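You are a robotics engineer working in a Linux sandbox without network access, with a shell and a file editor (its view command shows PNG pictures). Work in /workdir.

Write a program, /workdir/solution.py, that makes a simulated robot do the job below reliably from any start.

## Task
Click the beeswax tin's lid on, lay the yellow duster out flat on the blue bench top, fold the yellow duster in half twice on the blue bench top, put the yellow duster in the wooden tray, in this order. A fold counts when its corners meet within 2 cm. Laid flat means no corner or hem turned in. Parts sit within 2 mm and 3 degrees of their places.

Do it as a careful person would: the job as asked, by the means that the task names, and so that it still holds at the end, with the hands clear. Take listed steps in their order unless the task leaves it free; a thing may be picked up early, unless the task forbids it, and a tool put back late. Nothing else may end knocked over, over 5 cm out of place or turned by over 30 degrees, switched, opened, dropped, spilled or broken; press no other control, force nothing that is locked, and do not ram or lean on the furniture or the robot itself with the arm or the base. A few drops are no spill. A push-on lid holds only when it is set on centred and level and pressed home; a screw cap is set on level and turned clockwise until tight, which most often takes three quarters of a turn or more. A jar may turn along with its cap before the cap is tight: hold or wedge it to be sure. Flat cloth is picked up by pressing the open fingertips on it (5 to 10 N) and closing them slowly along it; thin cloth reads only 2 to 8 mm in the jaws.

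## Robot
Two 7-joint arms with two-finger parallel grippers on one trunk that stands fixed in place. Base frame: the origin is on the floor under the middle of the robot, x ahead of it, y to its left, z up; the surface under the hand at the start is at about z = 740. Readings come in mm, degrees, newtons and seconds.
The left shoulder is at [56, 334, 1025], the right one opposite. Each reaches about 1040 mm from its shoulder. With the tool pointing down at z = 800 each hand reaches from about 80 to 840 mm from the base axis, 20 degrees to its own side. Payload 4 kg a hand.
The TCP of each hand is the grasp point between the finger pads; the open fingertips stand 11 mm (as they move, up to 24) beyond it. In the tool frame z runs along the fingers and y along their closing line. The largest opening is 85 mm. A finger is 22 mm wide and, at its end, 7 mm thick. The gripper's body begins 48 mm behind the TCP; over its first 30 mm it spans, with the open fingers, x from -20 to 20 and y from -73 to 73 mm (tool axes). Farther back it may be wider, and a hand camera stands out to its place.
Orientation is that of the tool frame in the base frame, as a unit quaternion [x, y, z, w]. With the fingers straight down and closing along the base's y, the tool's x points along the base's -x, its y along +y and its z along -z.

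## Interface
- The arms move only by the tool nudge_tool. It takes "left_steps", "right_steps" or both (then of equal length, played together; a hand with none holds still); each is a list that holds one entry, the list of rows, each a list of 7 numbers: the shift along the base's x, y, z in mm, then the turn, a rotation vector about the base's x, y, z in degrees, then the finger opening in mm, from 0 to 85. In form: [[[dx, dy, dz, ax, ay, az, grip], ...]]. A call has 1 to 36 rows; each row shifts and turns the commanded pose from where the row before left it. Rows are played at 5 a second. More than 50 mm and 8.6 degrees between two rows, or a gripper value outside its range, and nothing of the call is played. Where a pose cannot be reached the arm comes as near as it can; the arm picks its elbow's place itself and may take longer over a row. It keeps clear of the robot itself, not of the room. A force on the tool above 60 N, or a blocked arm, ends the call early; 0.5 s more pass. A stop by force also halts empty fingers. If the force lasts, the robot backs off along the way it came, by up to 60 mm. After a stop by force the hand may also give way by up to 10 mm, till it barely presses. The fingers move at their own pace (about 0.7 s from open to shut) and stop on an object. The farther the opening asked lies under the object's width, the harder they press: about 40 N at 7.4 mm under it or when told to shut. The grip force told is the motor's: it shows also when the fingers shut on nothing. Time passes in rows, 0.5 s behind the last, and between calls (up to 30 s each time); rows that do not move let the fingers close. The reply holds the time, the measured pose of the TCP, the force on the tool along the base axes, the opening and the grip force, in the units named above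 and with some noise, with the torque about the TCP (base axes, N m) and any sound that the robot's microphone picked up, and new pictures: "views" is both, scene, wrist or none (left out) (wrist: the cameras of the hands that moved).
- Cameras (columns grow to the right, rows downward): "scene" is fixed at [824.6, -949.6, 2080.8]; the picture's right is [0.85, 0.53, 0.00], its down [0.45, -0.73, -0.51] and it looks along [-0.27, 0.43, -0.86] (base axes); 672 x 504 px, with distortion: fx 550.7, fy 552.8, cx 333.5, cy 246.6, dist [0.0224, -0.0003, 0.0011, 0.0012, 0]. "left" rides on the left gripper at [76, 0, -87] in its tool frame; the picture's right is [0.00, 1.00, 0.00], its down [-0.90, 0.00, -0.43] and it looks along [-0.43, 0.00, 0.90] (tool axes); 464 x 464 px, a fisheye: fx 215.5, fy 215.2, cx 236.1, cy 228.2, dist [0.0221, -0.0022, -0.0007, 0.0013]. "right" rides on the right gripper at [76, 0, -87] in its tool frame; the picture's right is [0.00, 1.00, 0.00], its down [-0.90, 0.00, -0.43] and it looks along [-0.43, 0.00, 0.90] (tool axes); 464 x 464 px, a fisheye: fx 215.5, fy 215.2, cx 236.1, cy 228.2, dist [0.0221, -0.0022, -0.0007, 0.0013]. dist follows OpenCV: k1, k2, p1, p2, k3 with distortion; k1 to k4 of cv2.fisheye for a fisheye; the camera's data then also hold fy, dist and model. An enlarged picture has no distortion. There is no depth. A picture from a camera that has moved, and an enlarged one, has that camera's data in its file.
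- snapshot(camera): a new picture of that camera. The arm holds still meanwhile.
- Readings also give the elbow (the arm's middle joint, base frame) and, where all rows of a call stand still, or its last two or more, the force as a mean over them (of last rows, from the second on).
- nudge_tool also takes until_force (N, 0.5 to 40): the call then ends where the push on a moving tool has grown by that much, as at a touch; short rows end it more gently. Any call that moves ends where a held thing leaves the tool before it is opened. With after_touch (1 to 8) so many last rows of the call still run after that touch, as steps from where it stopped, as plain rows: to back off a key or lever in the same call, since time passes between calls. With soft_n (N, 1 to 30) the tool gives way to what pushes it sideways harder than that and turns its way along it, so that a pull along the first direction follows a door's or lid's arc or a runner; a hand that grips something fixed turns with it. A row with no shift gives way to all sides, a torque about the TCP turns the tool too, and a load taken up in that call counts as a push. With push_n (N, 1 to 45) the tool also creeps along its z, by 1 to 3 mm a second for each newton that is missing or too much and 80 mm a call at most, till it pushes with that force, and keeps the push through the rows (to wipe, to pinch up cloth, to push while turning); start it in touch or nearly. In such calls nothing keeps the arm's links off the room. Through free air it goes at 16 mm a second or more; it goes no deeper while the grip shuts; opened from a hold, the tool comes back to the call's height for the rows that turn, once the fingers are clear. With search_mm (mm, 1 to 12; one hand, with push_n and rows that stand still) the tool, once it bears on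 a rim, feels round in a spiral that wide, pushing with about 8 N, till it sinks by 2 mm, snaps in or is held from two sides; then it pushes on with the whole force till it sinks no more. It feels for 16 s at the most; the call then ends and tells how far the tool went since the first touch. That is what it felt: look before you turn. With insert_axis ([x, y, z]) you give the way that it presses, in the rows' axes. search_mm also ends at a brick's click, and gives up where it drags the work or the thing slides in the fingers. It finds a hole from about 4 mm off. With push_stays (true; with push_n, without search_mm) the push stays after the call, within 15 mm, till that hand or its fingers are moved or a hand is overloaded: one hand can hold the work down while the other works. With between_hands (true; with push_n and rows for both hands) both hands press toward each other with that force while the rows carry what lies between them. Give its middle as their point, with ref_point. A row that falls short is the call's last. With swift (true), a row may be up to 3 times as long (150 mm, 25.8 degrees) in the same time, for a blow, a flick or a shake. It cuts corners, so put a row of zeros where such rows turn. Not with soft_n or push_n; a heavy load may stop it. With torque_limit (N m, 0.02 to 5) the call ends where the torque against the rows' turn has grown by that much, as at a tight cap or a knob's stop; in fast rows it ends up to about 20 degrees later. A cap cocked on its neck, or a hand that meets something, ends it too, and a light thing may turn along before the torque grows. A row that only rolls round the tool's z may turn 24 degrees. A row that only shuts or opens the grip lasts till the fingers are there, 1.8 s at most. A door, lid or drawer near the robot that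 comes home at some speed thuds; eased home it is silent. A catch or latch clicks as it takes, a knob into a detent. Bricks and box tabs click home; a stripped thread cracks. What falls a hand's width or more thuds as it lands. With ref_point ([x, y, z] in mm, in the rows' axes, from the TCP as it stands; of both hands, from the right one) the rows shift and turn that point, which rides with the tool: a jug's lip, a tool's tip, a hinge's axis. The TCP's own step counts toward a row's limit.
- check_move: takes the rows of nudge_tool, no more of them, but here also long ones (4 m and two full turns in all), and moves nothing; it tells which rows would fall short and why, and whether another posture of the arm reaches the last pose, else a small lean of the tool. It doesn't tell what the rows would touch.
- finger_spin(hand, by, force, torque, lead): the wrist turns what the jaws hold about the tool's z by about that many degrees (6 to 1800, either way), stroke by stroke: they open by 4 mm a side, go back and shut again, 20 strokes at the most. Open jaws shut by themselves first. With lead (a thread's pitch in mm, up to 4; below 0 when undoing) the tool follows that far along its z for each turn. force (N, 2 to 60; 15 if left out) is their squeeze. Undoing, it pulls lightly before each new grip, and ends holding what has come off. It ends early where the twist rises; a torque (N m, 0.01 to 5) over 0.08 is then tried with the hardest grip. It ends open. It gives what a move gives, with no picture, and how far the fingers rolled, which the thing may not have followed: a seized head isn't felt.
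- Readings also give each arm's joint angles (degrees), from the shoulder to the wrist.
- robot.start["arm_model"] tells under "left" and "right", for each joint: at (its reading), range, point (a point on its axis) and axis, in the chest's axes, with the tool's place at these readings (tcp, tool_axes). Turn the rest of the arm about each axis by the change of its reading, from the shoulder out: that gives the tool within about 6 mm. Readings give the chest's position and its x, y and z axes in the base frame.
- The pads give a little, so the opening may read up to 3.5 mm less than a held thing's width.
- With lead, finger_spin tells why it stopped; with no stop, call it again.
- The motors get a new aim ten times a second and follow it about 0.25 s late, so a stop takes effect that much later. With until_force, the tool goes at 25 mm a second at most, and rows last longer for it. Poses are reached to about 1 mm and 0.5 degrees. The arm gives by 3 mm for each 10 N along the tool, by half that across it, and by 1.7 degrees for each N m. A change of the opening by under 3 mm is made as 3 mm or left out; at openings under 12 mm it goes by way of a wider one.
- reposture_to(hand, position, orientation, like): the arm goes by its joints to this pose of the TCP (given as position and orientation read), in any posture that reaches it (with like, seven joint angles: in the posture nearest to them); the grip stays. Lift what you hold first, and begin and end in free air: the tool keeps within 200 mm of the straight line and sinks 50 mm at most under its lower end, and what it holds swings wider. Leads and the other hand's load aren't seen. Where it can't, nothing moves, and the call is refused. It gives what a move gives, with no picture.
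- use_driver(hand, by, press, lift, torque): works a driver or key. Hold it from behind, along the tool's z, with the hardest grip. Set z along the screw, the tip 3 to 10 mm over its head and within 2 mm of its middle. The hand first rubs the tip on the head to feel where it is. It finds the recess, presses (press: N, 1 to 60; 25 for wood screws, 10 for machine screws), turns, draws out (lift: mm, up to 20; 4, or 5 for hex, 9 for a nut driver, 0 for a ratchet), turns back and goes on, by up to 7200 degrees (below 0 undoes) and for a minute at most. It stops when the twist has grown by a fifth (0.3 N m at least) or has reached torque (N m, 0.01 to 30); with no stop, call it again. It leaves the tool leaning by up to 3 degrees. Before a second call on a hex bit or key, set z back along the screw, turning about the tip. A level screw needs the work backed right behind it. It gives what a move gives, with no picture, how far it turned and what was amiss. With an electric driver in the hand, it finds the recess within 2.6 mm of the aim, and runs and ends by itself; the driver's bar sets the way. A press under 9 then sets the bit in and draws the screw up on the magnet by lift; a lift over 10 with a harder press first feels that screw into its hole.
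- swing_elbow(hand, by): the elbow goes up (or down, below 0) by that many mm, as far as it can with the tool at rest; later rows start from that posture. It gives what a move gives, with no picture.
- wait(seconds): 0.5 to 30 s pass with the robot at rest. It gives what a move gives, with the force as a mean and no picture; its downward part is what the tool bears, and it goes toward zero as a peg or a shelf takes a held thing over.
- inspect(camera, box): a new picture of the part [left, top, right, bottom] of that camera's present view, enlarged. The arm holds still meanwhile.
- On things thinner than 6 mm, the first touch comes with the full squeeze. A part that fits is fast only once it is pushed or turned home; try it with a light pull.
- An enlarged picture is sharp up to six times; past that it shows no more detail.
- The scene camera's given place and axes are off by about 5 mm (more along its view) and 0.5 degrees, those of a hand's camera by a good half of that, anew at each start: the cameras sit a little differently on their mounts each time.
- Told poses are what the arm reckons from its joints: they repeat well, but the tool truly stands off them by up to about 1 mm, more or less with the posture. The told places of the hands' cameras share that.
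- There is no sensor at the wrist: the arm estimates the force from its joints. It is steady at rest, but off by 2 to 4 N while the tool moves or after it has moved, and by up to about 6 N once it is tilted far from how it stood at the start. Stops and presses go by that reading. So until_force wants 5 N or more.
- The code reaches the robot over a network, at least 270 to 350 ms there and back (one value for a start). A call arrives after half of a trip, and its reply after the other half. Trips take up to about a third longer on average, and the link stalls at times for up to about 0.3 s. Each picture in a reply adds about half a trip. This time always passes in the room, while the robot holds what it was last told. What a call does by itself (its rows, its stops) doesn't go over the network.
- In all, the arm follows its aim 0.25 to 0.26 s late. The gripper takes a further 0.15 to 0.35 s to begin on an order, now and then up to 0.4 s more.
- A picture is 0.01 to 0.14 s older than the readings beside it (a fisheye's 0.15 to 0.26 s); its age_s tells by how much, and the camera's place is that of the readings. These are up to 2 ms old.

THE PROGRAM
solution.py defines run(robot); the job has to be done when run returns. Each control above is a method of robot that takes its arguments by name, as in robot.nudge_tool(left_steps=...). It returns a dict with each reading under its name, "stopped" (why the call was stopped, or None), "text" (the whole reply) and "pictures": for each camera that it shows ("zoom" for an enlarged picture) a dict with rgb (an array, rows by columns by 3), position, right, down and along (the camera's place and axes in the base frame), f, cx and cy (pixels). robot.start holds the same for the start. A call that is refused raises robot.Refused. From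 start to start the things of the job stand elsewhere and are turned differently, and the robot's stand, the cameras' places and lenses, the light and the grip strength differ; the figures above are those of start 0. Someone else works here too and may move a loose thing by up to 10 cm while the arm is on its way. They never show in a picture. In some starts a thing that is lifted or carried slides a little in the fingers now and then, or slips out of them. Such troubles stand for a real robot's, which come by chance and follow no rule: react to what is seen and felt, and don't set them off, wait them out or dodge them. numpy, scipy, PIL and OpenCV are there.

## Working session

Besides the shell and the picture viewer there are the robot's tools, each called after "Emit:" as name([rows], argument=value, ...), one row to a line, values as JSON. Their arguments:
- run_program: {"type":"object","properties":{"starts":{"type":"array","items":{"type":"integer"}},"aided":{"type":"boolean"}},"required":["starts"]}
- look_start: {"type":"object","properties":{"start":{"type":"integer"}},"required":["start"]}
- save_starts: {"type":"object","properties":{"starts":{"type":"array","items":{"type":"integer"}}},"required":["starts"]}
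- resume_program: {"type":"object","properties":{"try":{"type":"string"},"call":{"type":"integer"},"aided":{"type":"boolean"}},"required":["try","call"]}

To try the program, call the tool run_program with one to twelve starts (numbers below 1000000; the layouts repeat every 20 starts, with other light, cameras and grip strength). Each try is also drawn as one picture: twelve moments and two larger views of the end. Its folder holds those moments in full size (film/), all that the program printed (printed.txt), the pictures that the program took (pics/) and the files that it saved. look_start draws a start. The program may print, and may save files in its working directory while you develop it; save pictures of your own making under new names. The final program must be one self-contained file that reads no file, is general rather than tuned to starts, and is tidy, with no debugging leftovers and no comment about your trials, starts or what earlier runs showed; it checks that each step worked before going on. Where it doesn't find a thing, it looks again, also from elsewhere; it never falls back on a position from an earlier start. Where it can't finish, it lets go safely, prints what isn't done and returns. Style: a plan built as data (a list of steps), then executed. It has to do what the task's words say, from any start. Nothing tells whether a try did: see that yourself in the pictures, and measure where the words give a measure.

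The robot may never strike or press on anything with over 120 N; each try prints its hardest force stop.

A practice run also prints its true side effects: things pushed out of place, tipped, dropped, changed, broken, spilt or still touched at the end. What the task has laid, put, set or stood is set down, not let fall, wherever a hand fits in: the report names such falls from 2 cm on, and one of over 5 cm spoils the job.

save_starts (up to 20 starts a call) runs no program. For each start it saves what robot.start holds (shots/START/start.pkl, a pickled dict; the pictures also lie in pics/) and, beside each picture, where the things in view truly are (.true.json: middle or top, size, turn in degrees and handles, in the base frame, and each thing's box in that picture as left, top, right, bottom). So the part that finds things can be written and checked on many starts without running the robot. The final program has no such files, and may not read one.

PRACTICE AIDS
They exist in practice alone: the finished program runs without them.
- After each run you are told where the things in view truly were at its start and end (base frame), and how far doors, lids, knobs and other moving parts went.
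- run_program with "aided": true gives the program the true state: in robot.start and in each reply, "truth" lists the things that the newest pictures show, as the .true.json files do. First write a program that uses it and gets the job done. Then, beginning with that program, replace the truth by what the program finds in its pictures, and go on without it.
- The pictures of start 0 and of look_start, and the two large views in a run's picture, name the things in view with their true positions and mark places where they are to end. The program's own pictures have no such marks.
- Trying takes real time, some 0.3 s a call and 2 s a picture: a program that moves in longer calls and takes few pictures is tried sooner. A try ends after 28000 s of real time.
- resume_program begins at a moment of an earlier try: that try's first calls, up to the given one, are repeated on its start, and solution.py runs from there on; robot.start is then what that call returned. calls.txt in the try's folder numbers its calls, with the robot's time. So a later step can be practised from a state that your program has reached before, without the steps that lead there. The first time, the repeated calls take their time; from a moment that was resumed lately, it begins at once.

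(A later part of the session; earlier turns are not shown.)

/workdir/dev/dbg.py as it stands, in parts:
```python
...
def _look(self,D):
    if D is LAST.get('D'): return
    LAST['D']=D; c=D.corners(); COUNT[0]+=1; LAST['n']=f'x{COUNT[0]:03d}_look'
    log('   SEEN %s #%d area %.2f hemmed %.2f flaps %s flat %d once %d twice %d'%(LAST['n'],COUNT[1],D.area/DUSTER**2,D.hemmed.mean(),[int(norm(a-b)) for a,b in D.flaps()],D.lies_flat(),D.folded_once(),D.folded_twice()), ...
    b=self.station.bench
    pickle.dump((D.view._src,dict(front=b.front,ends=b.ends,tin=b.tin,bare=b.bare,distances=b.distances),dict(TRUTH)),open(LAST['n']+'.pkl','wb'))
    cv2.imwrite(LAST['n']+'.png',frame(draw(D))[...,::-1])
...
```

View /workdir/dev/s.png

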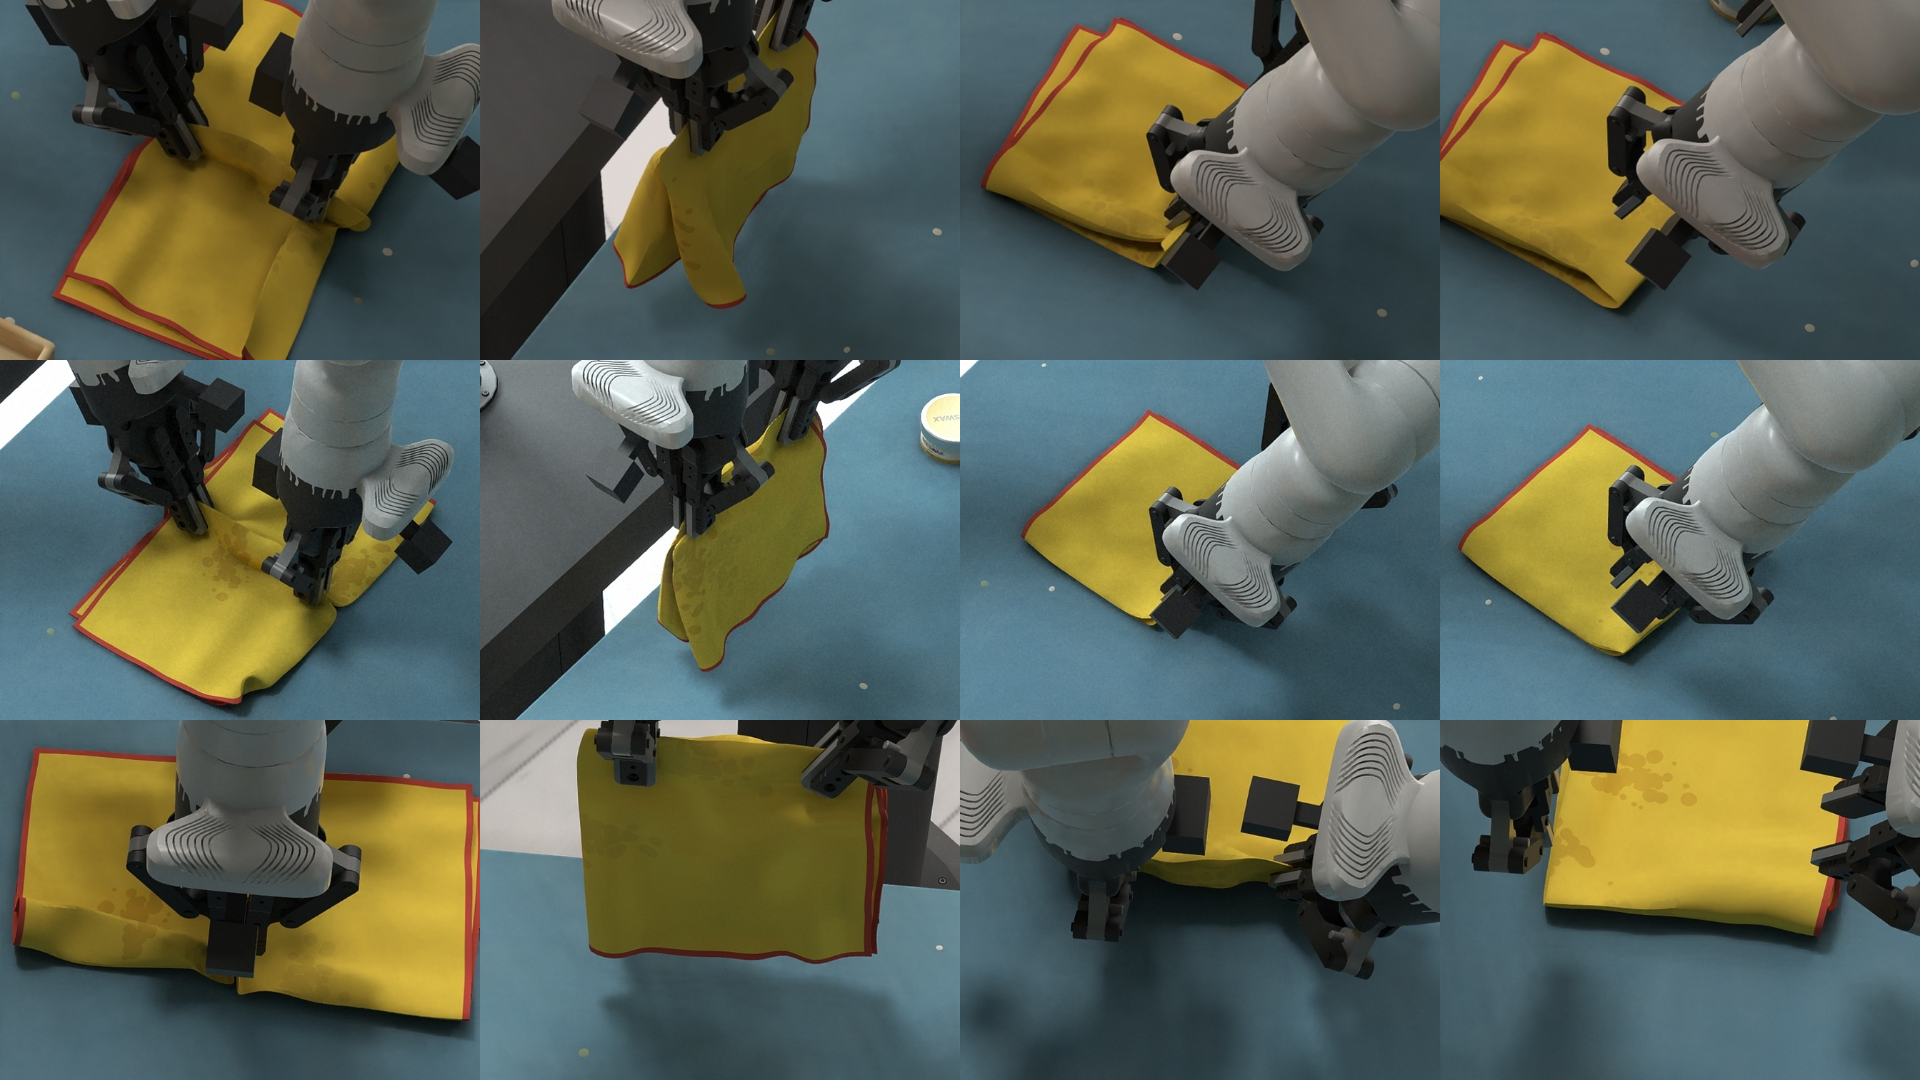

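```bash
cd /workdir/runs; for s in 1 2 9 16; do echo == $s; awk '/CARRY put_away/{f=1} f{print; n++} n>14{exit}' 043_start$s/log.txt | grep -v "MOVED\|SPY\|cloth" | sed -E 's/ real=[0-9]+//; s/T\[[^]]*\]//g; s/\[ *-?[0-9]+ +-?[0-9]+ +-?[0-9]+ +-?[0-9]+ +-?[0-9]+ +-?[0-9]+ +-?[0-9]+\]//g; s/l:\[[^]]*\] F\[[^]]*\] +g[0-9./]+//' | cut -c1-200; done; cd ../dev; python3 - <<'E'
import cv2,glob,numpy as np
rows=[]
for r,n in (('043_start1','x009'),('043_start2','x008'),('043_start9','x008'),('043_start16','x008')):
    fs=sorted(glob.glob(f'/workdir/runs/{r}/{n}_s*.jpg'))
    m='x%03d'%(int(n[1:])+1)
    ims=[cv2.resize(cv2.imread(f),(520,390)) for f in fs[:2]]
    ims+=[cv2.resize(cv2.imread(f'/workdir/runs/{r}/{k}_look.png'),(390,390)) for k in (n,m)]
    rows.append(np.hstack(ims))
cv2.imwrite('s.png',np.vstack(rows))
E
```

```text
== 1
   CARRY put_away turn -11 width 0 right bite [496.1 -47.6] az 95 yaw 5 lean [0. 0.] -> [ 481.3 -341.4  759. ] yaw -6;
[press_on] t=327.6 #159  r:[499.3, -87.2, 794.1] F[1.6, 1.3, -0.1]  g80.3/0.1  
[press_on] t=330.6 #161  r:[500.0, -87.7, 759.0] F[1.2, -0.2, 1.5]  g80.3/0.0  
[press_on] t=332.4 #162  r:[500.1, -86.8, 755.4] F[-0.6, -0.3, 5.7]  g80.6/2.1  
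[pinch] t=335.3 #163  r:[497.9, -44.6, 765.4] F[-1.2, -0.5, 15.2]  g21.8/9.2  
[pinch] t=336.9 #164  r:[497.0, -45.5, 768.4] F[2.8, 1.2, 7.8]  g7.7/21.1  
   LAY other
[follow] t=340.7 #166  r:[479.9, -353.0, 776.0] F[-1.9, 1.3, 1.6]  g6.7/18.1  
[set_down] t=342.7 #168  r:[479.7, -352.3, 776.3] F[-1.2, 0.9, 1.6]  g26.9/0.2  
[set_down] t=344.5 #169  r:[474.9, -401.4, 785.8] F[0.4, 0.4, -0.1]  g26.9/0.0  
== 2
   CARRY put_away turn -3 width 0 right bite [ 562.8 -192.3] az 87 yaw -3 lean [ 0. -0.] -> [ 533.1 -486.4  759. ] yaw -6;
[press_on] t=287.9 #140  r:[560.1, -232.6, 794.5] F[-1.4, 0.7, 3.5]  g80.3/0.1  
[press_on] t=290.8 #142  r:[561.0, -232.5, 757.1] F[-0.4, -0.5, 3.6]  g80.3/0.1  
[press_on] t=292.6 #143  r:[561.8, -232.7, 755.2] F[-1.7, 0.4, 6.7]  g80.9/0.9  
[pinch] t=295.4 #144  r:[565.6, -190.2, 765.8] F[-1.6, 2.0, 15.9]  g18.8/1.4  
[pinch] t=297.8 #145  r:[564.9, -190.9, 767.5] F[-0.1, 0.4, 3.0]  g18.8/0.1  
[pinch] t=299.9 #146  r:[565.3, -190.3, 766.6] F[-2.0, 2.4, 11.8]  g12.8/27.9  
   LAY other
[follow] t=304.4 #148  r:[531.4, -496.6, 775.2] F[-3.2, -0.5, 1.3]  g12.8/28.0  
[set_down] t=307.4 #150  r:[530.5, -497.0, 774.9] F[0.0, -0.9, 0.7]  g32.8/0.0  
== 9
   CARRY put_away turn -6 width 0 right bite [ 442.4 -297.3] az 102 yaw 12 lean [0. 0.] -> [ 478.  -587.9  759. ] yaw 6;
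[press_on] t=259.1 #137  r:[450.6, -337.8, 793.2] F[-1.0, 2.0, -1.2]  g80.5/0.0  
[press_on] t=262.0 #139  r:[450.3, -336.3, 758.4] F[0.5, -0.3, -0.2]  g80.5/0.0  
[press_on] t=263.8 #140  r:[450.7, -335.8, 754.7] F[0.3, 1.2, 7.4]  g81.2/3.6  
[pinch] t=266.5 #141  r:[445.8, -298.8, 764.9] F[1.1, -2.9, 16.2]  g22.1/8.4  
[pinch] t=268.2 #142  r:[444.8, -298.0, 767.4] F[2.5, -1.9, 9.4]  g5.3/30.3  
   LAY other
[follow] t=272.6 #144  r:[476.5, -594.7, 775.7] F[1.2, 1.4, 0.3]  g4.8/29.7  
[set_down] t=274.7 #146  r:[476.6, -594.7, 775.9] F[1.2, 1.4, 0.2]  g24.8/0.1  
[set_down] t=277.0 #147  r:[481.6, -644.7, 785.1] F[2.0, 1.8, -2.1]  g24.8/0.1  
== 16
   CARRY put_away turn -0 width 0 right bite [ 426.1 -135.3] az 94 yaw 4 lean [0. 0.] -> [ 451.6 -427.4  759. ] yaw 4;
[press_on] t=280.9 #143  r:[428.7, -175.4, 794.4] F[-1.6, 0.6, 2.6]  g80.3/0.2  
[press_on] t=283.9 #145  r:[428.8, -175.5, 758.6] F[-1.2, 0.8, 1.2]  g80.3/0.1  
[press_on] t=285.7 #146  r:[429.5, -175.0, 755.3] F[-3.3, 2.0, 5.1]  g80.7/2.0  
[pinch] t=289.2 #147  r:[429.5, -137.0, 766.8] F[-2.9, -4.5, 25.9]  g6.2/35.3  
   LAY other
[follow] t=292.9 #149  r:[452.7, -425.3, 793.7] F[-4.1, 18.2, 57.0]  g5.5/32.6  
[set_down] t=295.9 #151  r:[453.0, -429.8, 795.3] F[-0.8, 0.1, 1.5]  g25.7/0.1  
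[set_down] t=297.5 #152  r:[452.1, -484.7, 779.4] F[-0.5, 1.3, 2.2]  g25.7/0.1  
[set_down] t=298.7 #153  r:[457.7, -479.8, 805.2] F[-1.4, 0.3, 2.0]  g25.7/0.0  
```

View /workdir/dev/s.png

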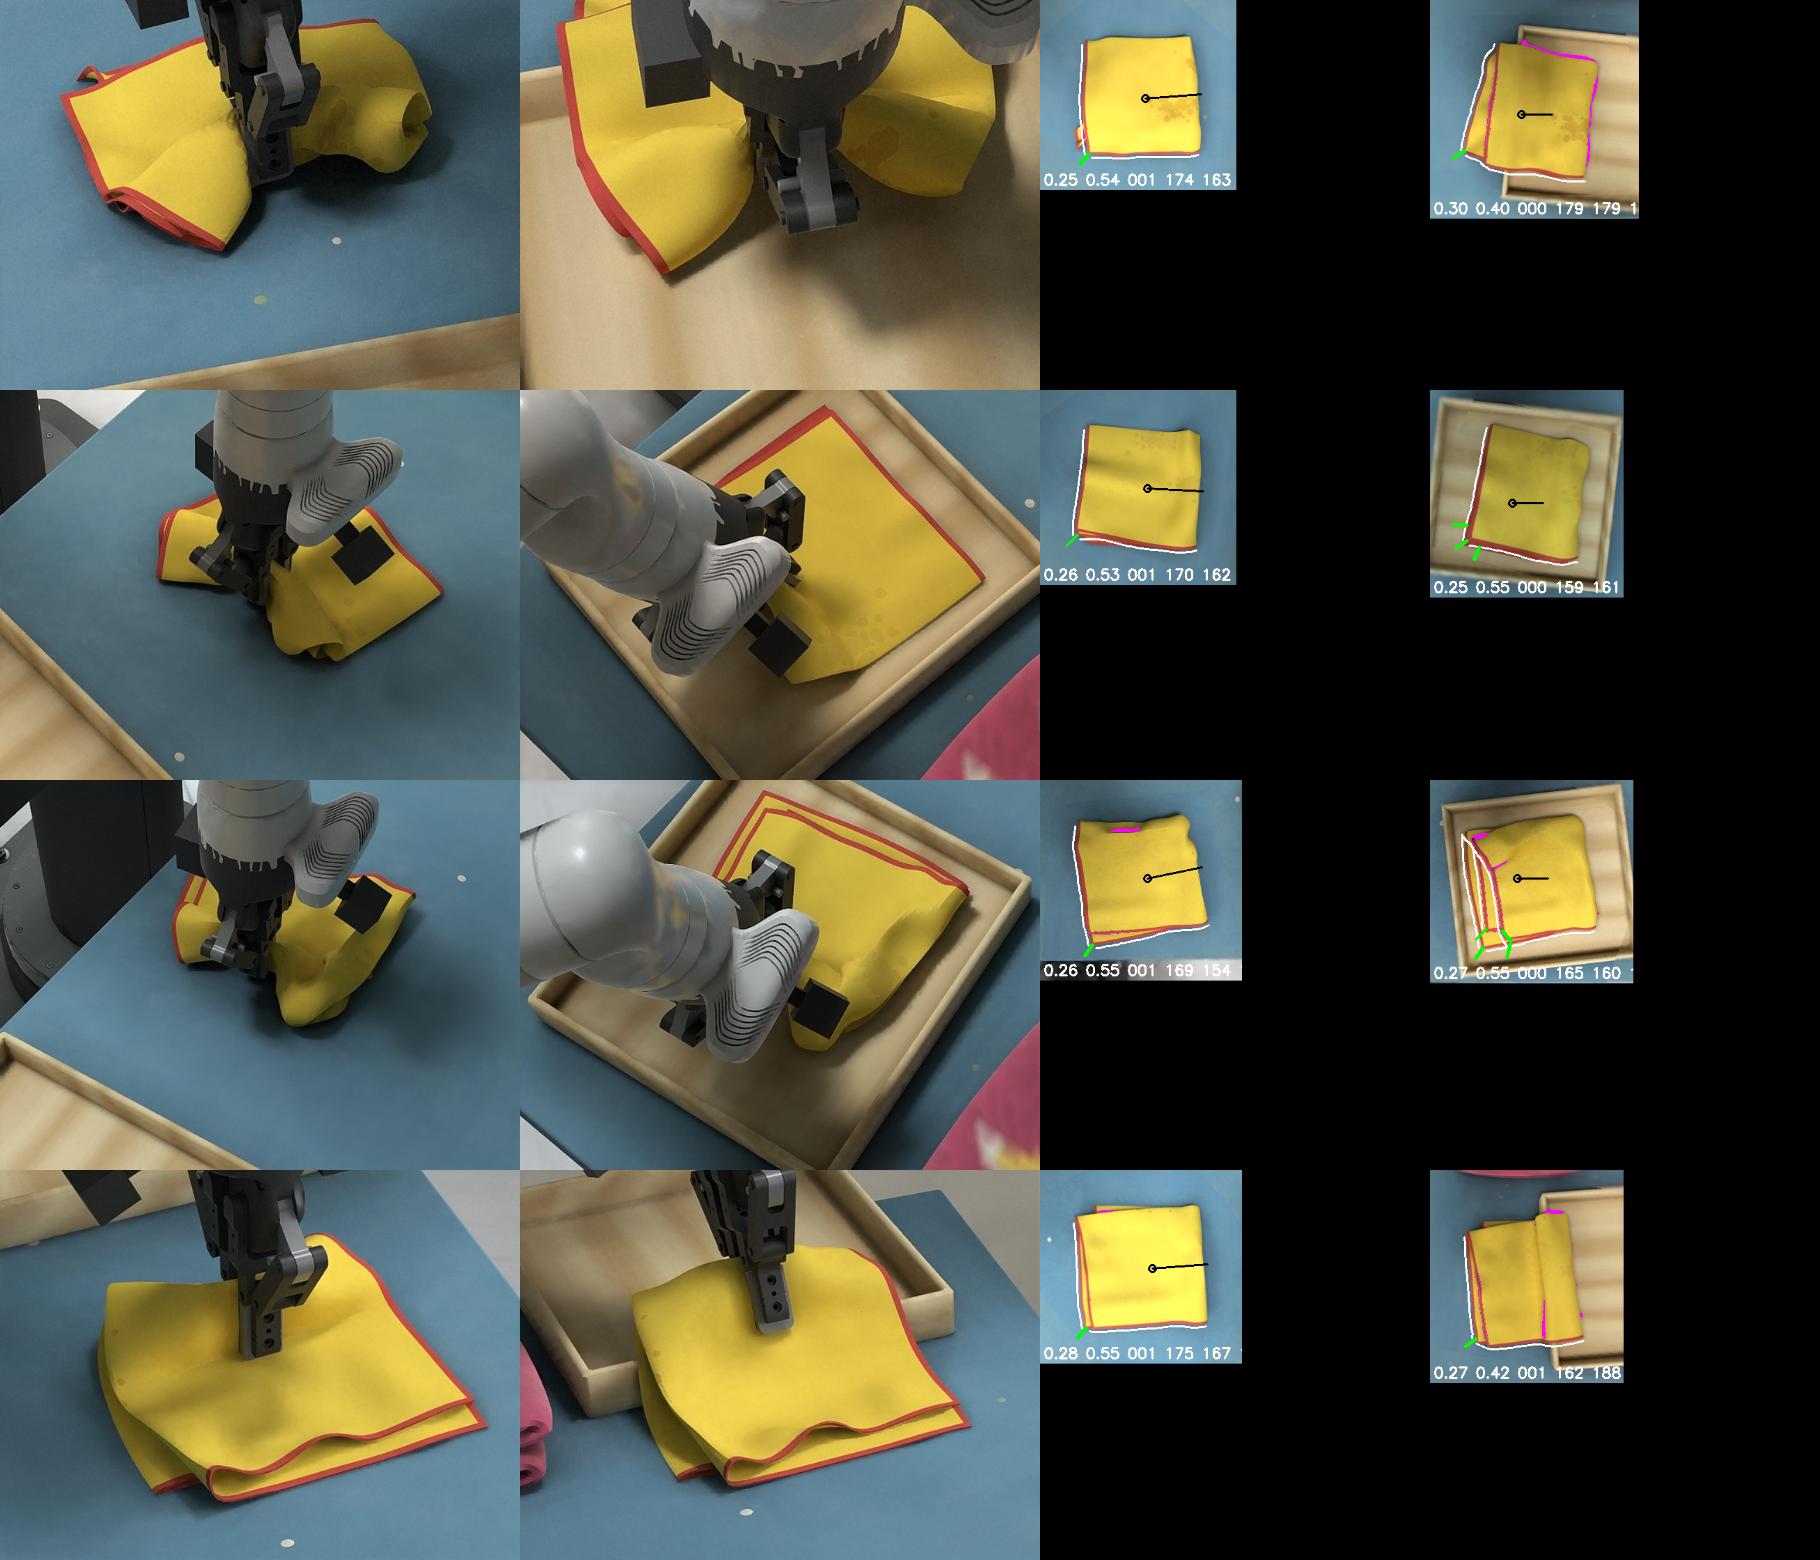

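```bash
cd /workdir/dev; cat sm.py; python3 sm.py '043_start*' | cut -c1-170 | head -150
```

```text
import sys,re,glob
def summ(r):
    out=[]; t=0; cur=None; last=None; gaps=''
    for l in open(f'/workdir/runs/{r}/log.txt'):
        m=re.search(r' t=([\d.]+)',l)
        if m: t=float(m.group(1))
        if 'SEEN' in l:
            m=re.search(r'x(\d+)_look #(\d+) area (\S+) hemmed (\S+) flaps (\[.*?\]) flat (\d) once (\d) twice (\d) \[(.*?)\]',l)
            cur=f"{int(m[1]):2d} #{m[2]} t{t:.0f} A{m[3]} h{m[4]} {m[6]}{m[7]}{m[8]} fl{m[5].replace(' ','')} s{','.join('%.0f'%float(v) for v in m[9].split())}"; out.append(cur); want=True
        elif 'cloth [[' in l and out:
            d=l.split('DIST')[1].strip().replace(' ',''); o=re.search(r'open (\S+)',l)[1]
            if want: out[-1]+=f' | o{o} {d}'; want=False
        elif 'IN TRAY True' in l: out[-1]+=' IN TRAY'
        elif 'VARIANT' in l: out[-1]+=' '+l.split()[1].upper()
        elif 'CARRY' in l and out:
            n=l.count('bite'); w=re.search(r'width (\d+)',l)[1]; k=l.split()[1]
            out[-1]+=f" => {k if k!='spread' else 'pair'+w if n==2 else 'tip'} tn{re.search(r'turn (\S+)',l)[1]}"; hands=[h[0] for h in ('left','right') if h+' bite' in l]; gaps=''; mark=len(out[-1])
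        elif 'STRETCH' in l: out[-1]+=(' taut' if 'True' in l else ' slack')+l.split()[-1]
        elif 'LAY forward' in l: out[-1]+=' FWD'
        elif 'REPOSTURE' in l and out: out[-1]+=' (rp)'
        elif l.startswith('[pinch]') and out:
            g=dict(zip('lr',re.findall(r' g(\S+)',l))); out[-1]=out[-1][:mark]+' g'+' '.join(f"{g[h].split('/')[0]}/{float(g[h].split('/')[1]):.0f}" for h in hands)
        elif 'SETBACK' in l:
            s=' !'+l.split('Setback:')[-1].strip()[:40]
            if not out: out.append('')
            if not out[-1].endswith(s): out[-1]+=s
        elif 'left the tool' in l and out: out[-1]+=' LEFT'
    print('=====',r); print('\n'.join(out))
for a in sys.argv[1:]:
    for d in sorted(glob.glob(f'/workdir/runs/{a}'),key=lambda d:int(d.split('start')[-1])): summ(d.split('/')[-1])
===== 043_start0
 1 #9 t23 A0.22 h0.50 000 fl[60] s169,179,119,143 | o0.21 [83,131,77,96,67,178] => tip tn96 g2.8/40
 2 #25 t58 A0.54 h0.38 000 fl[] s341,213,311,147 | o0.52 [298,231,217,144,74,430] => pair149 tn-63 g6.4/11 2.4/40 taut146
 3 #45 t100 A0.76 h0.58 000 fl[82] s346,296,226,311 | o0.71 [303,292,269,123,290,388] => pair229 tn89 g2.0/40 2.4/40 taut223
 4 #67 t148 A0.95 h0.82 000 fl[12] s365,298,315,345 | o0.89 [320,269,319,335,418,458] => pair265 tn-1 g2.4/34 2.4/40 taut267 FWD
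 5 #88 t185 A0.86 h0.74 000 fl[] s326,264,334,281 | o0.87 [323,270,334,295,442,424] => slide_in tn0
 6 #102 t203 A1.05 h1.00 100 fl[] s331,331,334,335 | o1.0 [334,335,335,336,475,473] 50 => fold_once tn1 g2.4/39 2.4/40
 7 #121 t240 A0.52 h0.68 010 fl[] s333,165,335,163 | o0.5 [334,9,337,2,339,332] => fold_again tn3 g3.6/13
 8 #138 t274 A0.28 h0.57 000 fl[37] s190,159,167,158 | o0.28 [20,20,35,5,40,15] => pair129 tn2 g4.8/26 6.4/19 taut112
 9 #156 t310 A0.23 h0.33 000 fl[69] s164,110,182,127 | o0.22 [63,37,32,17,48,46] => tip tn-52 g1.3/40 LEFT
10 #171 t343 A0.25 h0.34 000 fl[22] s170,131,138,138 | o0.24 [159,36,158,30,188,128] => tip tn-35 g2.4/40
11 #189 t381 A0.46 h0.55 000 fl[21,17] s257,102,318,186 | o0.44 [259,83,282,14,292,252] => tip tn-15 g2.8/20
12 #205 t414 A0.40 h0.65 000 fl[73,11] s403,212,297,43 | o0.39 [295,218,137,290,421,139] => pair115 tn-87 g2.4/14 2.4/40 slack281
13 #224 t462 A0.49 h0.69 000 fl[54,20,19] s68,280,358,260 | o0.47 [245,258,226,276,62,273] => pair228 tn41 g2.8/40 2.4/14 taut258 FWD (rp)
14 #243 t505 A0.42 h0.51 000 fl[85] s263,162,210,182 | o0.43 [240,121,247,244,243,342] => pair139 tn2 g24.8/0 27.2/0 !the pinch did not take the cloth well
15 #258 t527 A0.39 h0.51 000 fl[78] s258,185,189,166 | o0.41 [232,115,247,251,254,328] => pair126 tn-4 g2.4/40 2.4/39 taut140
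16 #278 t568 A0.77 h0.72 000 fl[75] s265,313,208,336 | o0.74 [308,131,315,212,351,355]
===== 043_start1
 1 #11 t26 A0.24 h0.48 000 fl[43] s204,170,126,166 | o0.22 [114,174,68,120,89,222] => tip tn97 g3.2/28 (rp)
 2 #31 t72 A0.46 h0.65 000 fl[] s395,77,349,86 | o0.44 [277,237,244,228,45,392] => pair187 tn51 g6.1/14 2.9/43 taut224
 3 #49 t112 A0.41 h0.57 000 fl[] s395,80,240,222 | o0.39 [256,236,278,241,48,391] => tip tn-25 g2.9/43
 4 #65 t148 A0.42 h0.62 000 fl[82,34] s315,124,307,95 | o0.4 [115,93,236,224,28,295] => pair131 tn-9 g3.2/42 6.4/34 taut147
 5 #85 t190 A0.76 h0.97 000 fl[14] s330,232,274,302 | o0.73 [326,226,268,302,426,362] => pair289 tn-28 g2.9/12 2.6/43 FWD
 6 #105 t228 A0.84 h0.73 000 fl[] s333,270,319,263 | o0.81 [329,280,319,278,435,420] => slide_in tn0
 7 #119 t249 A1.05 h1.00 100 fl[] s334,335,323,334 | o1.0 [333,336,321,334,474,463] 50 => fold_once tn-0 g2.6/42 2.6/43
 8 #138 t285 A0.53 h0.69 010 fl[] s335,168,337,166 | o0.5 [335,7,329,10,338,326] => fold_again tn-4 g3.5/43
 9 #155 t319 A0.25 h0.54 001 fl[13] s174,163,150,150 | o0.24 [36,44,17,6,12,30] => put_away tn-11 g7.7/21
10 #173 t348 A0.30 h0.40 000 fl[31,11] s179,179,150,164 | o0.25 [42,29,38,5,42,37] => tip tn45 g1.6/36 (rp)
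11 #189 t391 A0.30 h0.48 000 fl[39,26] s266,79,294,47 | o0.28 [126,99,90,133,195,9] => pair125 tn-44 g3.5/42 1.9/43 taut121
12 #206 t426 A0.71 h0.61 000 fl[99] s287,214,320,181 | o0.66 [179,259,153,225,179,373] => pair225 tn43 g2.6/43 2.6/43 taut220
13 #228 t465 A0.87 h0.76 000 fl[35] s336,299,293,288 | o0.83 [266,264,261,336,379,415] => pair293 tn5 g2.6/43 2.9/11 FWD
14 #248 t502 A0.85 h0.74 000 fl[] s330,272,335,276 | o0.83 [287,329,287,330,437,437] => slide_in tn0
15 #262 t522 A1.05 h1.00 100 fl[] s337,336,334,335 | o1.0 [339,331,337,335,475,474] 78 => fold_once tn0 g3.2/42 2.9/14
16 #281 t560 A0.52 h0.68 010 fl[] s338,166,335,153 | o0.5 [4,337,7,335,340,332] => fold_again tn-5 g10.2/43
17 #296 t589 A0.29 h0.53 000 fl[24,11] s196,163,189,138 | o0.28 [12,40,20,30,49,20]
===== 043_start2
 1 #9 t24 A0.22 h0.41 000 fl[56,25] s191,174,99,175 | o0.21 [89,160,88,132,94,218] => tip tn-35 g4.1/14
 2 #25 t54 A0.51 h0.51 000 fl[] s264,231,317,113 | o0.49 [227,211,207,180,31,398] => pair188 tn-10 g2.3/28 4.1/10 taut268 FWD (rp)
 3 #46 t104 A0.52 h0.60 000 fl[] s300,122,300,234 | o0.54 [302,204,308,249,352,372] => pair237 tn17 g2.9/12 2.9/12 taut232
 4 #64 t141 A0.92 h0.71 000 fl[] s330,323,305,305 | o0.86 [298,310,332,296,439,434] => pair289 tn-5 g2.3/27 2.9/10 FWD
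 5 #84 t176 A0.84 h0.75 000 fl[] s329,265,337,272 | o0.82 [332,277,330,281,438,427] => slide_in tn0
 6 #98 t194 A1.05 h1.00 100 fl[] s333,335,334,335 | o1.0 [333,332,335,337,477,469] 50 => fold_once tn1 g2.3/28 2.3/28 (rp)
 7 #119 t242 A0.53 h0.68 010 fl[] s338,165,335,167 | o0.51 [339,5,334,4,337,336] => fold_again tn-6 g3.5/28
 8 #136 t278 A0.26 h0.53 001 fl[10] s170,162,158,158 | o0.25 [14,11,31,9,24,21] => put_away tn-3 g12.8/28
 9 #155 t312 A0.25 h0.55 001 fl[11] s160,160,142,170 | o0.24 [4,8,15,6,9,8] IN TRAY => tip tn45 g2.3/28 (rp)
10 #177 t365 A0.43 h0.58 000 fl[96,71,29] s246,217,111,280 | o0.4 [123,247,168,170,124,238] => pair116 tn36 g3.5/28 2.0/28 slack280
11 #197 t410 A0.49 h0.65 000 fl[88,38,21] s265,284,326,95 | o0.47 [172,260,248,292,301,126] => pair139 tn50 g6.1/10 2.3/28 taut201
12 #215 t449 A0.45 h0.55 000 fl[79,17,13] s334,244,343,42 | o0.44 [129,285,202,302,268,228] => pair233 tn-17 g8.1/19 2.0/25 taut243 FWD
13 #234 t491 A0.80 h0.73 000 fl[] s322,248,330,266 | o0.8 [277,328,248,308,435,387] => slide_in tn0
14 #248 t509 A1.04 h1.00 100 fl[] s325,331,334,334 | o1.0 [333,330,333,325,471,464] 78 => fold_once tn3 g36.5/0 27.5/0 !the pinch did not take the cloth well
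15 #263 t532 A0.86 h1.00 000 fl[] s325,273,325,277 | o0.83 [276,323,275,327,429,423] => pair281 tn4 g2.3/28 2.3/28 FWD (rp)
16 #285 t575 A0.84 h0.74 000 fl[] s326,266,331,269 | o0.85 [283,328,269,324,434,420]
===== 043_start3
 1 #9 t24 A0.23 h0.53 000 fl[45,15] s171,167,112,192 | o0.22 [84,197,62,153,127,233] => tip tn96 g3.7/26
 2 #27 t62 A0.40 h0.49 000 fl[] s398,118,359,20 | o0.38 [173,175,273,245,60,414] => pair191 tn30 g7.1/20 2.3/26 taut240 FWD (rp) !the duster is nowhere to be seen (rp) !t
===== 043_start5
 1 #11 t27 A0.23 h0.38 000 fl[50] s185,144,122,157 | o0.22 [108,161,99,126,79,224] => tip tn88 g2.4/35
 2 #27 t60 A0.48 h0.68 000 fl[32,31,12] s396,54,421,36 | o0.44 [298,272,202,201,29,397] => pair140 tn-54 g2.4/35 2.4/35 taut155
 3 #47 t104 A0.46 h0.47 000 fl[61,15,12,11,11,10] s368,102,340,76 | o0.41 [268,183,200,177,94,340] => pair261 tn106 g2.7/12 5.1/18 taut245 FWD (rp) !the duster is nowhere
===== 043_start6
 1 #11 t27 A0.24 h0.47 000 fl[62,15] s165,175,132,173 | o0.23 [76,154,95,153,89,227] => tip tn112 g4.3/22
 2 #27 t58 A0.46 h0.55 000 fl[80] s352,134,314,71 | o0.44 [157,306,116,241,149,395] => pair249 tn1 g4.0/41 4.3/40 taut244 FWD !the duster is nowhere to be seen (rp) !the 
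===== 043_start9
 1 #9 t23 A0.22 h0.42 000 fl[55] s192,162,127,144 | o0.21 [124,168,95,118,90,230] => tip tn20 g6.4/11
 2 #25 t54 A0.43 h0.99 000 fl[] s291,96,311,200 | o0.44 [98,317,207,300,330,348] => pair270 tn24 g2.3/43 3.9/43 FWD
 3 #43 t88 A0.37 h0.70 000 fl[] s245,86,295,208 | o0.43 [216,247,249,301,355,295] => pair201 tn35 g2.3/43 2.1/43 taut195
 4 #63 t128 A0.92 h0.81 000 fl[] s331,299,300,320 | o0.89 [280,338,330,279,403,458] => pair289 tn1 g2.3/43 2.3/43 FWD
 5 #83 t162 A0.80 h0.74 000 fl[] s322,265,327,261 | o0.82 [272,323,277,334,430,427] => slide_in tn0
 6 #97 t182 A1.02 h1.00 100 fl[] s326,330,326,330 | o1.0 [337,332,335,336,475,472] 78 => fold_once tn-2 g2.8/13 3.2/43
 7 #114 t215 A0.47 h0.68 010 fl[] s332,147,323,151 | o0.48 [6,332,1,337,337,332] => fold_again tn7 g3.2/43
 8 #133 t251 A0.26 h0.55 001 fl[17] s169,154,153,178 | o0.25 [20,24,11,28,18,32] => put_away tn-6 g5.3/30
 9 #151 t280 A0.27 h0.55 000 fl[39] s165,160,161,167 | o0.25 [17,23,30,27,36,13] => tip tn-15 g2.8/20
10 #168 t318 A0.34 h0.51 000 fl[73,29] s234,144,240,142 | o0.33 [45,202,61,163,196,161] => pair196 tn-11 g26.0/0 28.1/0 !the pinch did not take the cloth well
11 #183 t339 A0.34 h0.50 000 fl[73] s223,148,238,149 | o0.34 [43,200,51,161,191,163] => pair159 tn7 g2.1/43 3.2/18 taut167 (rp)
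12 #206 t392 A0.35 h0.44 000 fl[47,21,15] s221,153,276,143 | o0.35 [15,238,45,197,240,194] => tip tn50 g3.9/43
13 #221 t430 A0.26 h0.43 000 fl[14] s99,180,150,162 | o0.26 [25,151,55,116,138,119] => tip tn91 g2.1/42
14 #237 t458 A0.45 h0.66 000 fl[40] s233,118,318,203 | o0.45 [129,229,158,191,177,307] => pair165 tn25 g2.1/43 2.3/13 taut165
15 #257 t503 A0.82 h0.58 000 fl[34] s323,272,292,289 | o0.79 [225,291,265,325,413,370] => pair249 tn-3 g2.3/43 2.1/43 taut243 FWD
16 #278 t539 A0.80 h0.74 000 fl[] s322,263,330,262 | o0.83 [287,327,274,320,435,422] => slide_in tn0
17 #292 t556 A1.01 h1.00 100 fl[] s322,330,330,327 | o1.0 [332,332,334,328,467,470] 50 => fold_once tn0 g2.3/43 2.3/43
18 #311 t592 A0.51 h0.68 010 fl[] s330,166,331,162 | o0.51 [6,336,7,329,334,331] => fold_again tn7 g3.9/43
19 #326 t621 A0.28 h0.57 000 fl[28] s196,156,167,154 | o0.28 [16,34,30,17,45,17]
===== 043_start12
 1 #11 t28 A0.24 h0.58 000 fl[50,22] s162,177,118,158 | o0.23 [106,159,90,129,70,233] => tip tn90 g3.1/24
 2 #27 t59 A0.34 h0.41 000 fl[59] s292,173,340,42 | o0.32 [262,284,129,115,28,308] => pair125 tn-61 g25.0/0 27.3/0 !the pinch did not take the cloth well
 3 #42 t86 A0.33 h0.41 000 fl[57] s348,59,358,16 | o0.32 [258,281,128,104,36,310] => tip tn11 g3.1/24
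 4 #58 t121 A0.44 h0.69 000 fl[24,13] s308,112,284,143 | o0.42 [109,133,264,275,184,332] => pair138 tn-0 g3.9/24 2.3/24 taut267 FWD
 5 #77 t164 A0.68 h0.71 000 fl[] s333,244,334,182 | o0.67 [244,302,259,333,423,377] => slide_in tn0
 6 #91 t186 A1.05 h1.00 100 fl[] s320,329,335,332 | o1.0 [330,316,330,335,467,460] 78 => fold_once tn-14 g3.5/24 2.3/24
 7 #110 t224 A0.51 h0.68 010 fl[] s337,164,348,145 | o0.49 [17,321,7,337,330,328] => fold_again tn-0 g6.6/16
 8 #127 t260 A0.29 h0.53 000 fl[37] s189,164,170,158 | o0.28 [23,32,21,33,13,46] => pair121 tn2 g3.5/11 5.1/10 taut112
 9 #144 t296 A0.26 h0.72 000 fl[31,19,18] s120,172,145,169 | o0.25 [52,198,171,25,180,71] => tip tn-95 g25.0/0 !the pinch did not take the cloth well
10 #154 t316 A0.27 h0.75 000 fl[31] s129,162,145,175 | o0.26 [52,205,186,26,203,72] => tip tn125 g4.7/22
11 #170 t347 A0.34 h0.57 000 fl[55] s279,113,308,34 | o0.31 [234,225,83,15,85,247] => tip tn-136 g4.3/14
12 #186 t380 A0.41 h0.50 000 fl[40] s334,34,295,176 | o0.38 [269,313,61,73,44,310] => pair197 tn-9 g7.0/15 2.3/24 taut196
13 #208 t423 A0.34 h0.44 000 fl[] s287,84,260,152 | o0.32 [278,269,24,50,73,263] => tip tn117 g3.9/24
14 #224 t454 A0.46 h0.31 000 fl[] s332,81,325,157 | o0.43 [47,274,28,224,239,257] => tip tn64 g2.0/24
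15 #240 t487 A0.50 h0.72 000 fl[85,64] s256,118,340,187 | o0.47 [76,245,88,241,275,236] => pair181 tn5 g2.0/24 1.6/24 LEFT slack279 (rp)
16 #261 t534 A0.42 h0.64 000 fl[72] s175,308,32,351 | o0.39 [21,150,225,301,163,295] => pair237 tn75 g2.3/24 4.3/20 taut273 FWD !the duster is nowhere to be seen (rp) !th
===== 043_start13
 1 #11 t28 A0.22 h0.47 000 fl[58] s161,153,126,128 | o0.2 [114,144,97,94,84,200] => tip tn93 g4.8/24
 2 #27 t61 A0.50 h0.39 000 fl[] s422,138,350,27 | o0.47 [271,214,197,137,60,407] => pair122 tn-35 g2.2/29 1.9/39 taut158
 3 #47 t105 A0.70 h0.75 000 fl[84,25] s255,308,196,310 | o0.66 [190,191,315,224,288,350] => pair309 tn-85 g3.0/10 1.9/39 LEFT
 4 #68 t153 A0.36 h0.26 000 fl[42,42,15] s193,96,206,224 | o0.33 [129,92,61,163,177,120] => tip tn-35 g1.9/39
 5 #88 t191 A0.31 h0.37 000 fl[68,38] s291,118,255,33 | o0.29 [7,121,81,186,114,193] => tip tn-75 g1.9/39
 6 #104 t225 A0.39 h0.41 000 fl[73] s326,120,294,89 | o0.37 [300,66,100,233,323,102] => pair235 tn-5 g24.8/0 27.8/0 !the pinch did not take the cloth well
 7 #117 t247 A0.38 h0.45 000 fl[72] s320,118,294,81 | o0.36 [283,82,101,224,317,102] => tip tn162 g5.2/12
 8 #133 t280 A0.38 h0.41 000 fl[71,52,46] s358,128,319,33 | o0.36 [92,260,282,81,351,32] => tip tn-140 g25.5/0 !the pinch did not take the cloth well
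 9 #146 t303 A0.37 h0.40 000 fl[71,50,45] s344,116,311,33 | o0.36 [84,257,275,81,338,30] => pair113 tn8 g6.3/24 5.2/27 taut112
10 #163 t340 A0.52 h0.66 000 fl[34,26,13] s142,297,188,271 | o0.49 [265,282,178,120,253,319] => pair217 tn-79 g1.5/39 2.2/31 slack280
11 #182 t384 A0.70 h0.66 000 fl[116] s334,318,334,150 | o0.65 [266,312,329,169,185,406] => pair293 tn24 g2.2/39 2.2/39 FWD
12 #202 t423 A0.82 h0.70 000 fl[] s324,266,305,274 | o0.79 [317,253,321,285,425,409] => slide_in tn0
13 #216 t443 A1.04 h0.96 000 fl[] s334,331,296,337 | o0.98 [314,306,330,333,468,438] => pair289 tn2 g2.2/38 3.0/12 FWD
14 #236 t483 A0.84 h0.72 000 fl[] s333,251,326,271 | o0.82 [326,260,325,286,430,419] => slide_in tn0
15 #250 t504 A1.06 h0.99 000 fl[] s335,316,329,338 | o1.0 [327,317,330,333,470,454] => pair289 tn1 g2.2/39 3.0/10 FWD
16 #270 t541 A0.84 h0.73 000 fl[] s330,251,330,274 | o0.81 [329,257,327,281,429,419] => slide_in tn0
17 #284 t561 A1.06 h0.99 000 fl[] s338,318,331,338 | o1.0 [332,318,332,335,474,457]
===== 043_start16
 1 #9 t24 A0.22 h0.51 000 fl[57] s192,167,113,174 | o0.21 [108,145,103,123,73,226] => tip tn92 g2.3/43
 2 #25 t56 A0.51 h0.46 000 fl[] s360,147,364,104 | o0.48 [269,192,244,167,81,430] => pair261 tn5 g3.5/13 2.3/42 slack279
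 3 #44 t97 A0.63 h0.60 000 fl[] s283,284,323,158 | o0.6 [251,49,267,259,206,306] => pair221 tn33 g2.7/43 2.3/43 taut219
 4 #66 t140 A0.90 h0.69 000 fl[41] s289,305,286,298 | o0.86 [247,270,297,236,420,313] => pair274 tn5 g2.3/43 2.3/15 FWD (rp)
 5 #89 t184 A0.88 h0.75 000 fl[] s330,279,330,278 | o0.86 [330,288,318,307,438,442] => slide_in tn0
 6 #103 t203 A1.05 h1.00 100 fl[] s331,338,333,334 | o1.0 [331,334,329,336,471,470] 50 => fold_once tn0 g2.3/43 2.3/43
 7 #122 t240 A0.53 h0.68 010 fl[] s338,165,335,166 | o0.5 [338,4,329,18,336,331] => fold_again tn3 g3.1/43
 8 #139 t273 A0.28 h0.55 001 fl[13] s175,167,175,159 | o0.27 [14,14,14,12,9,25] => put_away tn-0 g6.2/35
 9 #157 t302 A0.27 h0.42 001 fl[16,11] s162,188,155,159 | o0.22 [14,18,12,9,13,22] !the tray is nowhere to be seen (rp) !the tray is nowhere to be seen
===== 043_start17
 1 #9 t24 A0.22 h0.54 000 fl[56] s171,162,124,160 | o0.21 [88,154,88,131,83,215] => tip tn-30 g1.6/35
 2 #27 t57 A0.45 h0.31 000 fl[32] s196,381,43,287 | o0.43 [163,232,118,192,100,342] => pair133 tn-8 g3.8/35 1.9/35 taut146
 3 #45 t94 A0.90 h0.87 000 fl[95] s335,326,220,318 | o0.85 [185,324,336,275,277,453] => pair289 tn-1 g2.6/34 2.6/35 FWD (rp)
 4 #67 t135 A0.83 h0.74 000 fl[] s329,263,330,267 | o0.83 [329,275,331,284,438,427] => slide_in tn0
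 5 #81 t154 A1.04 h1.00 100 fl[] s333,329,331,334 | o1.0 [329,328,336,338,479,461] 50 => fold_once tn-1 g1.9/35 2.6/35
 6 #98 t185 A0.53 h0.68 010 fl[] s337,168,338,163 | o0.52 [333,9,334,7,339,328] => fold_again tn-6 g6.4/25
 7 #115 t219 A0.28 h0.55 000 fl[42,20,18] s204,157,188,119 | o0.29 [37,28,28,40,61,7] => pair133 tn8 g2.6/35 2.6/35 taut263 FWD (rp) (rp) !the duster is nowhere to be see
===== 043_start19
 1 #9 t24 A0.23 h0.36 000 fl[50,23] s170,173,125,148 | o0.21 [124,154,64,76,84,179] => tip tn93 g3.2/44
 2 #25 t56 A0.44 h0.63 000 fl[] s382,80,399,17 | o0.41 [274,241,220,163,58,373] => pair165 tn-3 g3.5/44 3.5/12 taut159
 3 #46 t92 A0.43 h0.38 000 fl[23] s364,180,125,264 | o0.4 [290,248,223,170,67,337] => pair300 tn45 g3.5/44 2.6/44 (rp)
 4 #64 t137 A0.48 h0.69 000 fl[40,23] s299,72,344,296 | o0.45 [283,197,264,265,87,364] => pair225 tn-40 g2.6/44 6.1/11 taut220
 5 #84 t179 A0.73 h0.57 000 fl[67,47] s266,259,293,299 | o0.68 [261,201,268,265,330,371] => pair217 tn83 g1.9/44 2.6/43 taut209
 6 #106 t219 A0.92 h0.69 000 fl[34] s338,287,296,335 | o0.86 [253,252,334,326,412,403] => pair293 tn-6 g3.2/10 2.6/44 FWD
 7 #126 t254 A0.84 h0.74 000 fl[] s334,254,333,270 | o0.81 [330,272,320,291,424,435] => slide_in tn0
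 8 #140 t273 A1.07 h1.00 100 fl[] s334,333,334,339 | o1.0 [332,334,328,333,472,466] 78 => fold_once tn-0 g28.5/0 35.5/0 !the pinch did not take the cloth well
 9 #157 t303 A0.89 h1.00 000 fl[] s330,285,327,275 | o0.85 [327,287,325,270,432,426] => pair285 tn1 g3.2/13 2.6/29 FWD
10 #175 t335 A0.84 h0.74 000 fl[] s333,264,334,267 | o0.81 [332,278,322,280,433,427] => slide_in tn0
11 #189 t353 A1.07 h1.00 100 fl[] s331,334,337,338 | o1.0 [332,336,328,334,473,467] 50 => fold_once tn0 g2.9/13 2.6/43
12 #208 t393 A0.53 h0.68 010 fl[] s338,165,341,151 | o0.51 [335,2,330,9,337,328] => fold_again tn-6 g6.1/12
13 #225 t428 A0.29 h0.57 000 fl[50,16] s204,159,168,135 | o0.28 [42,23,78,54,65,61] => tip tn-40 g25.0/0 !the pinch did not take the cloth well
14 #236 t448 A0.29 h0.57 000 fl[46,15] s198,162,170,131 | o0.27 [38,22,76,50,58,57] => tip tn-90 g2.9/44
```

```bash
cd /workdir/dev; python3 - <<'E'
import cv2,glob,numpy as np
fs=['043_start13/x013','043_start13/x014','043_start13/x015','043_start13/x017','043_start12/x005','043_start12/x006']
ims=[cv2.imread(f'/workdir/runs/{f}_look.png')[:440,:440] for f in fs]
cv2.imwrite('s.png',np.vstack([np.hstack(ims[:3]),np.hstack(ims[3:])]))
E
grep -n "cloth \[\[" ../runs/043_start13/log.txt | tail -5; sed -n 1,45p old4/plan.py; cat mock.py
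```

```text
213:   cloth [[802, 102, 742], [761, -209, 741], [455, -212, 741], [469, 118, 748]] top 756.0 open 0.98 DIST [314, 306, 330, 333, 468, 438]
232:   cloth [[696, 119, 743], [672, -206, 741], [421, -204, 675], [418, 121, 678]] top 751.0 open 0.82 DIST [326, 260, 325, 286, 430, 419]
244:   cloth [[790, 119, 743], [765, -207, 741], [448, -204, 741], [457, 126, 749]] top 749.0 open 1.0 DIST [327, 317, 330, 333, 470, 454]
263:   cloth [[695, 118, 742], [672, -210, 741], [424, -207, 673], [421, 120, 678]] top 751.0 open 0.81 DIST [329, 257, 327, 281, 429, 419]
275:   cloth [[791, 119, 742], [766, -212, 741], [448, -208, 741], [456, 124, 748]] top 749.0 open 1.0 DIST [332, 318, 332, 335, 474, 457]
# ---------------------------------------------------------------- planning the duster's moves

class Bite(namedtuple("Bite", "point way opening lead slant", defaults=[50.0, 0.5, 0.0])):
    """A pinch whose jaws shut along `way` and meet at `point`. With a lead of 0 both fingers sweep alike;
    with 0.5 the hand goes along, so that the inner finger rests and only the outer one sweeps.
    Slanted fingers press with their corners, which takes the lower layers along."""

    def middle(self):
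        return self.point - self.way * self.opening * self.lead

    def span(self, beyond=0.0, count=6):
        return self.middle() + np.outer(np.linspace(-1, 1, count), self.way * (self.opening / 2 + beyond))


class Carry:
    """One or two bites and the way that they go. On the way they turn by `turn`; two hands end
    side by side, with the jaws shutting along x: `width` apart, or else just as they began."""

    def __init__(self, bites, turn, width=None):
        self.bites, self.turn = bites, turn
        self.origin = np.mean([bite.point for bite in bites.values()], axis=0)
        self.offsets = {hand: bite.point - self.origin for hand, bite in bites.items()}
        self.width = width
        self.turns = {hand: turn + ((90 - azimuth(bite.way) - turn) % 180 - 90) * (len(bites) > 1)
                      for hand, bite in bites.items()}
        self.poses = side_by_side({hand: level_poses(hand, above(bite.middle(), 4 - 0.0014 * bite.opening ** 2),
                                                     yaw_for(hand, bite.middle(), bite.way, self.turns[hand]), bite.slant)
                                   for hand, bite in bites.items()})
        self.route = []     # the hands' poses, one dict after the other
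        self.goal = None    # where the duster's middle will be
        self.ahead = None   # the direction of the last drag
        self.over = False   # whether the pinched ridge is to tip over forward, instead of being smoothed out

    def way(self, hand, pose):
        """The direction of a hand's bite once the hand has turned to a pose."""
        return heading(azimuth(self.bites[hand].way) + pose.yaw - self.poses[hand].yaw)

    def places(self, middle, height, share):
        for hand, offset in self.offsets.items():
            first, reach, way = self.poses[hand], norm(offset), heading(azimuth(offset) + self.turn * share)
            lean = norm(first.lean) * heading(azimuth(first.lean) + self.turn * share) * bool(reach or self.bites[hand].slant)
            if self.width:
                reach += (self.width / 2 - reach) * share
                lean = -splay(reach) * way
            centre = outward(hand, middle + way * reach)
from ld import *
class Fake:
    class Refused(Exception): pass
    def __init__(s,pic):
        s.pic=pic; s.start={'time':0}; s.p={}; s.g={}; s.n=0
        for h in HANDS: q=parked(h); s.p[h]=[q.tcp(),q.rotation()]; s.g[h]=85
        s.start=s.rep()
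    def rep(s,**k):
        r={'stopped':None,'text':'','time':s.n*.2,'pictures':{'left':s.pic,'right':s.pic,'zoom':s.pic}}
        for h in HANDS: r.update({h+'_position':s.p[h][0].copy(),h+'_orientation':s.p[h][1].as_quat(),h+'_finger_gap':max(s.g[h],2.4),h+'_grip_force':20,h+'_joint angles':[0]*7})
        return r
    def nudge_tool(s,**k):
        for h in HANDS:
            for r in k.get(h+'_steps',[[]])[0]:
                assert k.get('swift') or norm(r[:3])<=50 and norm(r[3:6])<=8.6,r
                assert not(k.get('swift') and 'push_n' in k)
                s.p[h]=[s.p[h][0]+r[:3],Rotation.from_rotvec(r[3:6],degrees=True)*s.p[h][1]]; s.g[h]=r[6]
        s.n+=len(next(v for a,v in k.items() if 'steps' in a)[0])+5
        if V: print('    ',*[f'{h} {s.p[h][0]} g{s.g[h]:.0f}' for h in HANDS],{a:v for a,v in k.items() if 'steps' not in a})
        return s.rep()
    def check_move(s,**k):
        assert all(len(v[0])<=36 for v in k.values()); return s.rep()
    def snapshot(s,**k): return s.rep()
V=1
def go(spec,act):
    f=files(spec)[0]; D,B,T=ld(f); R=Fake(D.view._src[0][0] if hasattr(D.view,'_src') else pickle.load(open(f,'rb'))[0][0][0]); st=Station(R); st.bench=B; L=Laundry(st)
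    t=T['duster tray']; L.tray=Tray(np.array(t['top'][:2]),t['yaw']+90,1); L.find_tray=lambda:L.tray; L.has_moved=lambda *a:False
    fp=L.first_possible
    def show(cs):
        c=fp(cs); L.c=c; return c
    L.first_possible=show
    print('==',spec,act,B.front,L.tray.centre); getattr(L,act)(D); print('  time',R.n*.2)
    for ps in [L.c.poses]+L.c.route: print('  ',*[f'{h} {p.tip} y{p.yaw:.0f} l{p.lean} o{overreach(h,p.tip,p.lean):.0f}' for h,p in ps.items()])
if __name__=='__main__':
    V=0
    go('042_start2:6','spread'); go('042_start1:17','spread'); go('042_start1:1','spread'); go('042_start1:17','slide_in'); go('042_start1:18','fold_once'); go('042_start1:19','fold_again'); go('042_start1:20','put_away')
```

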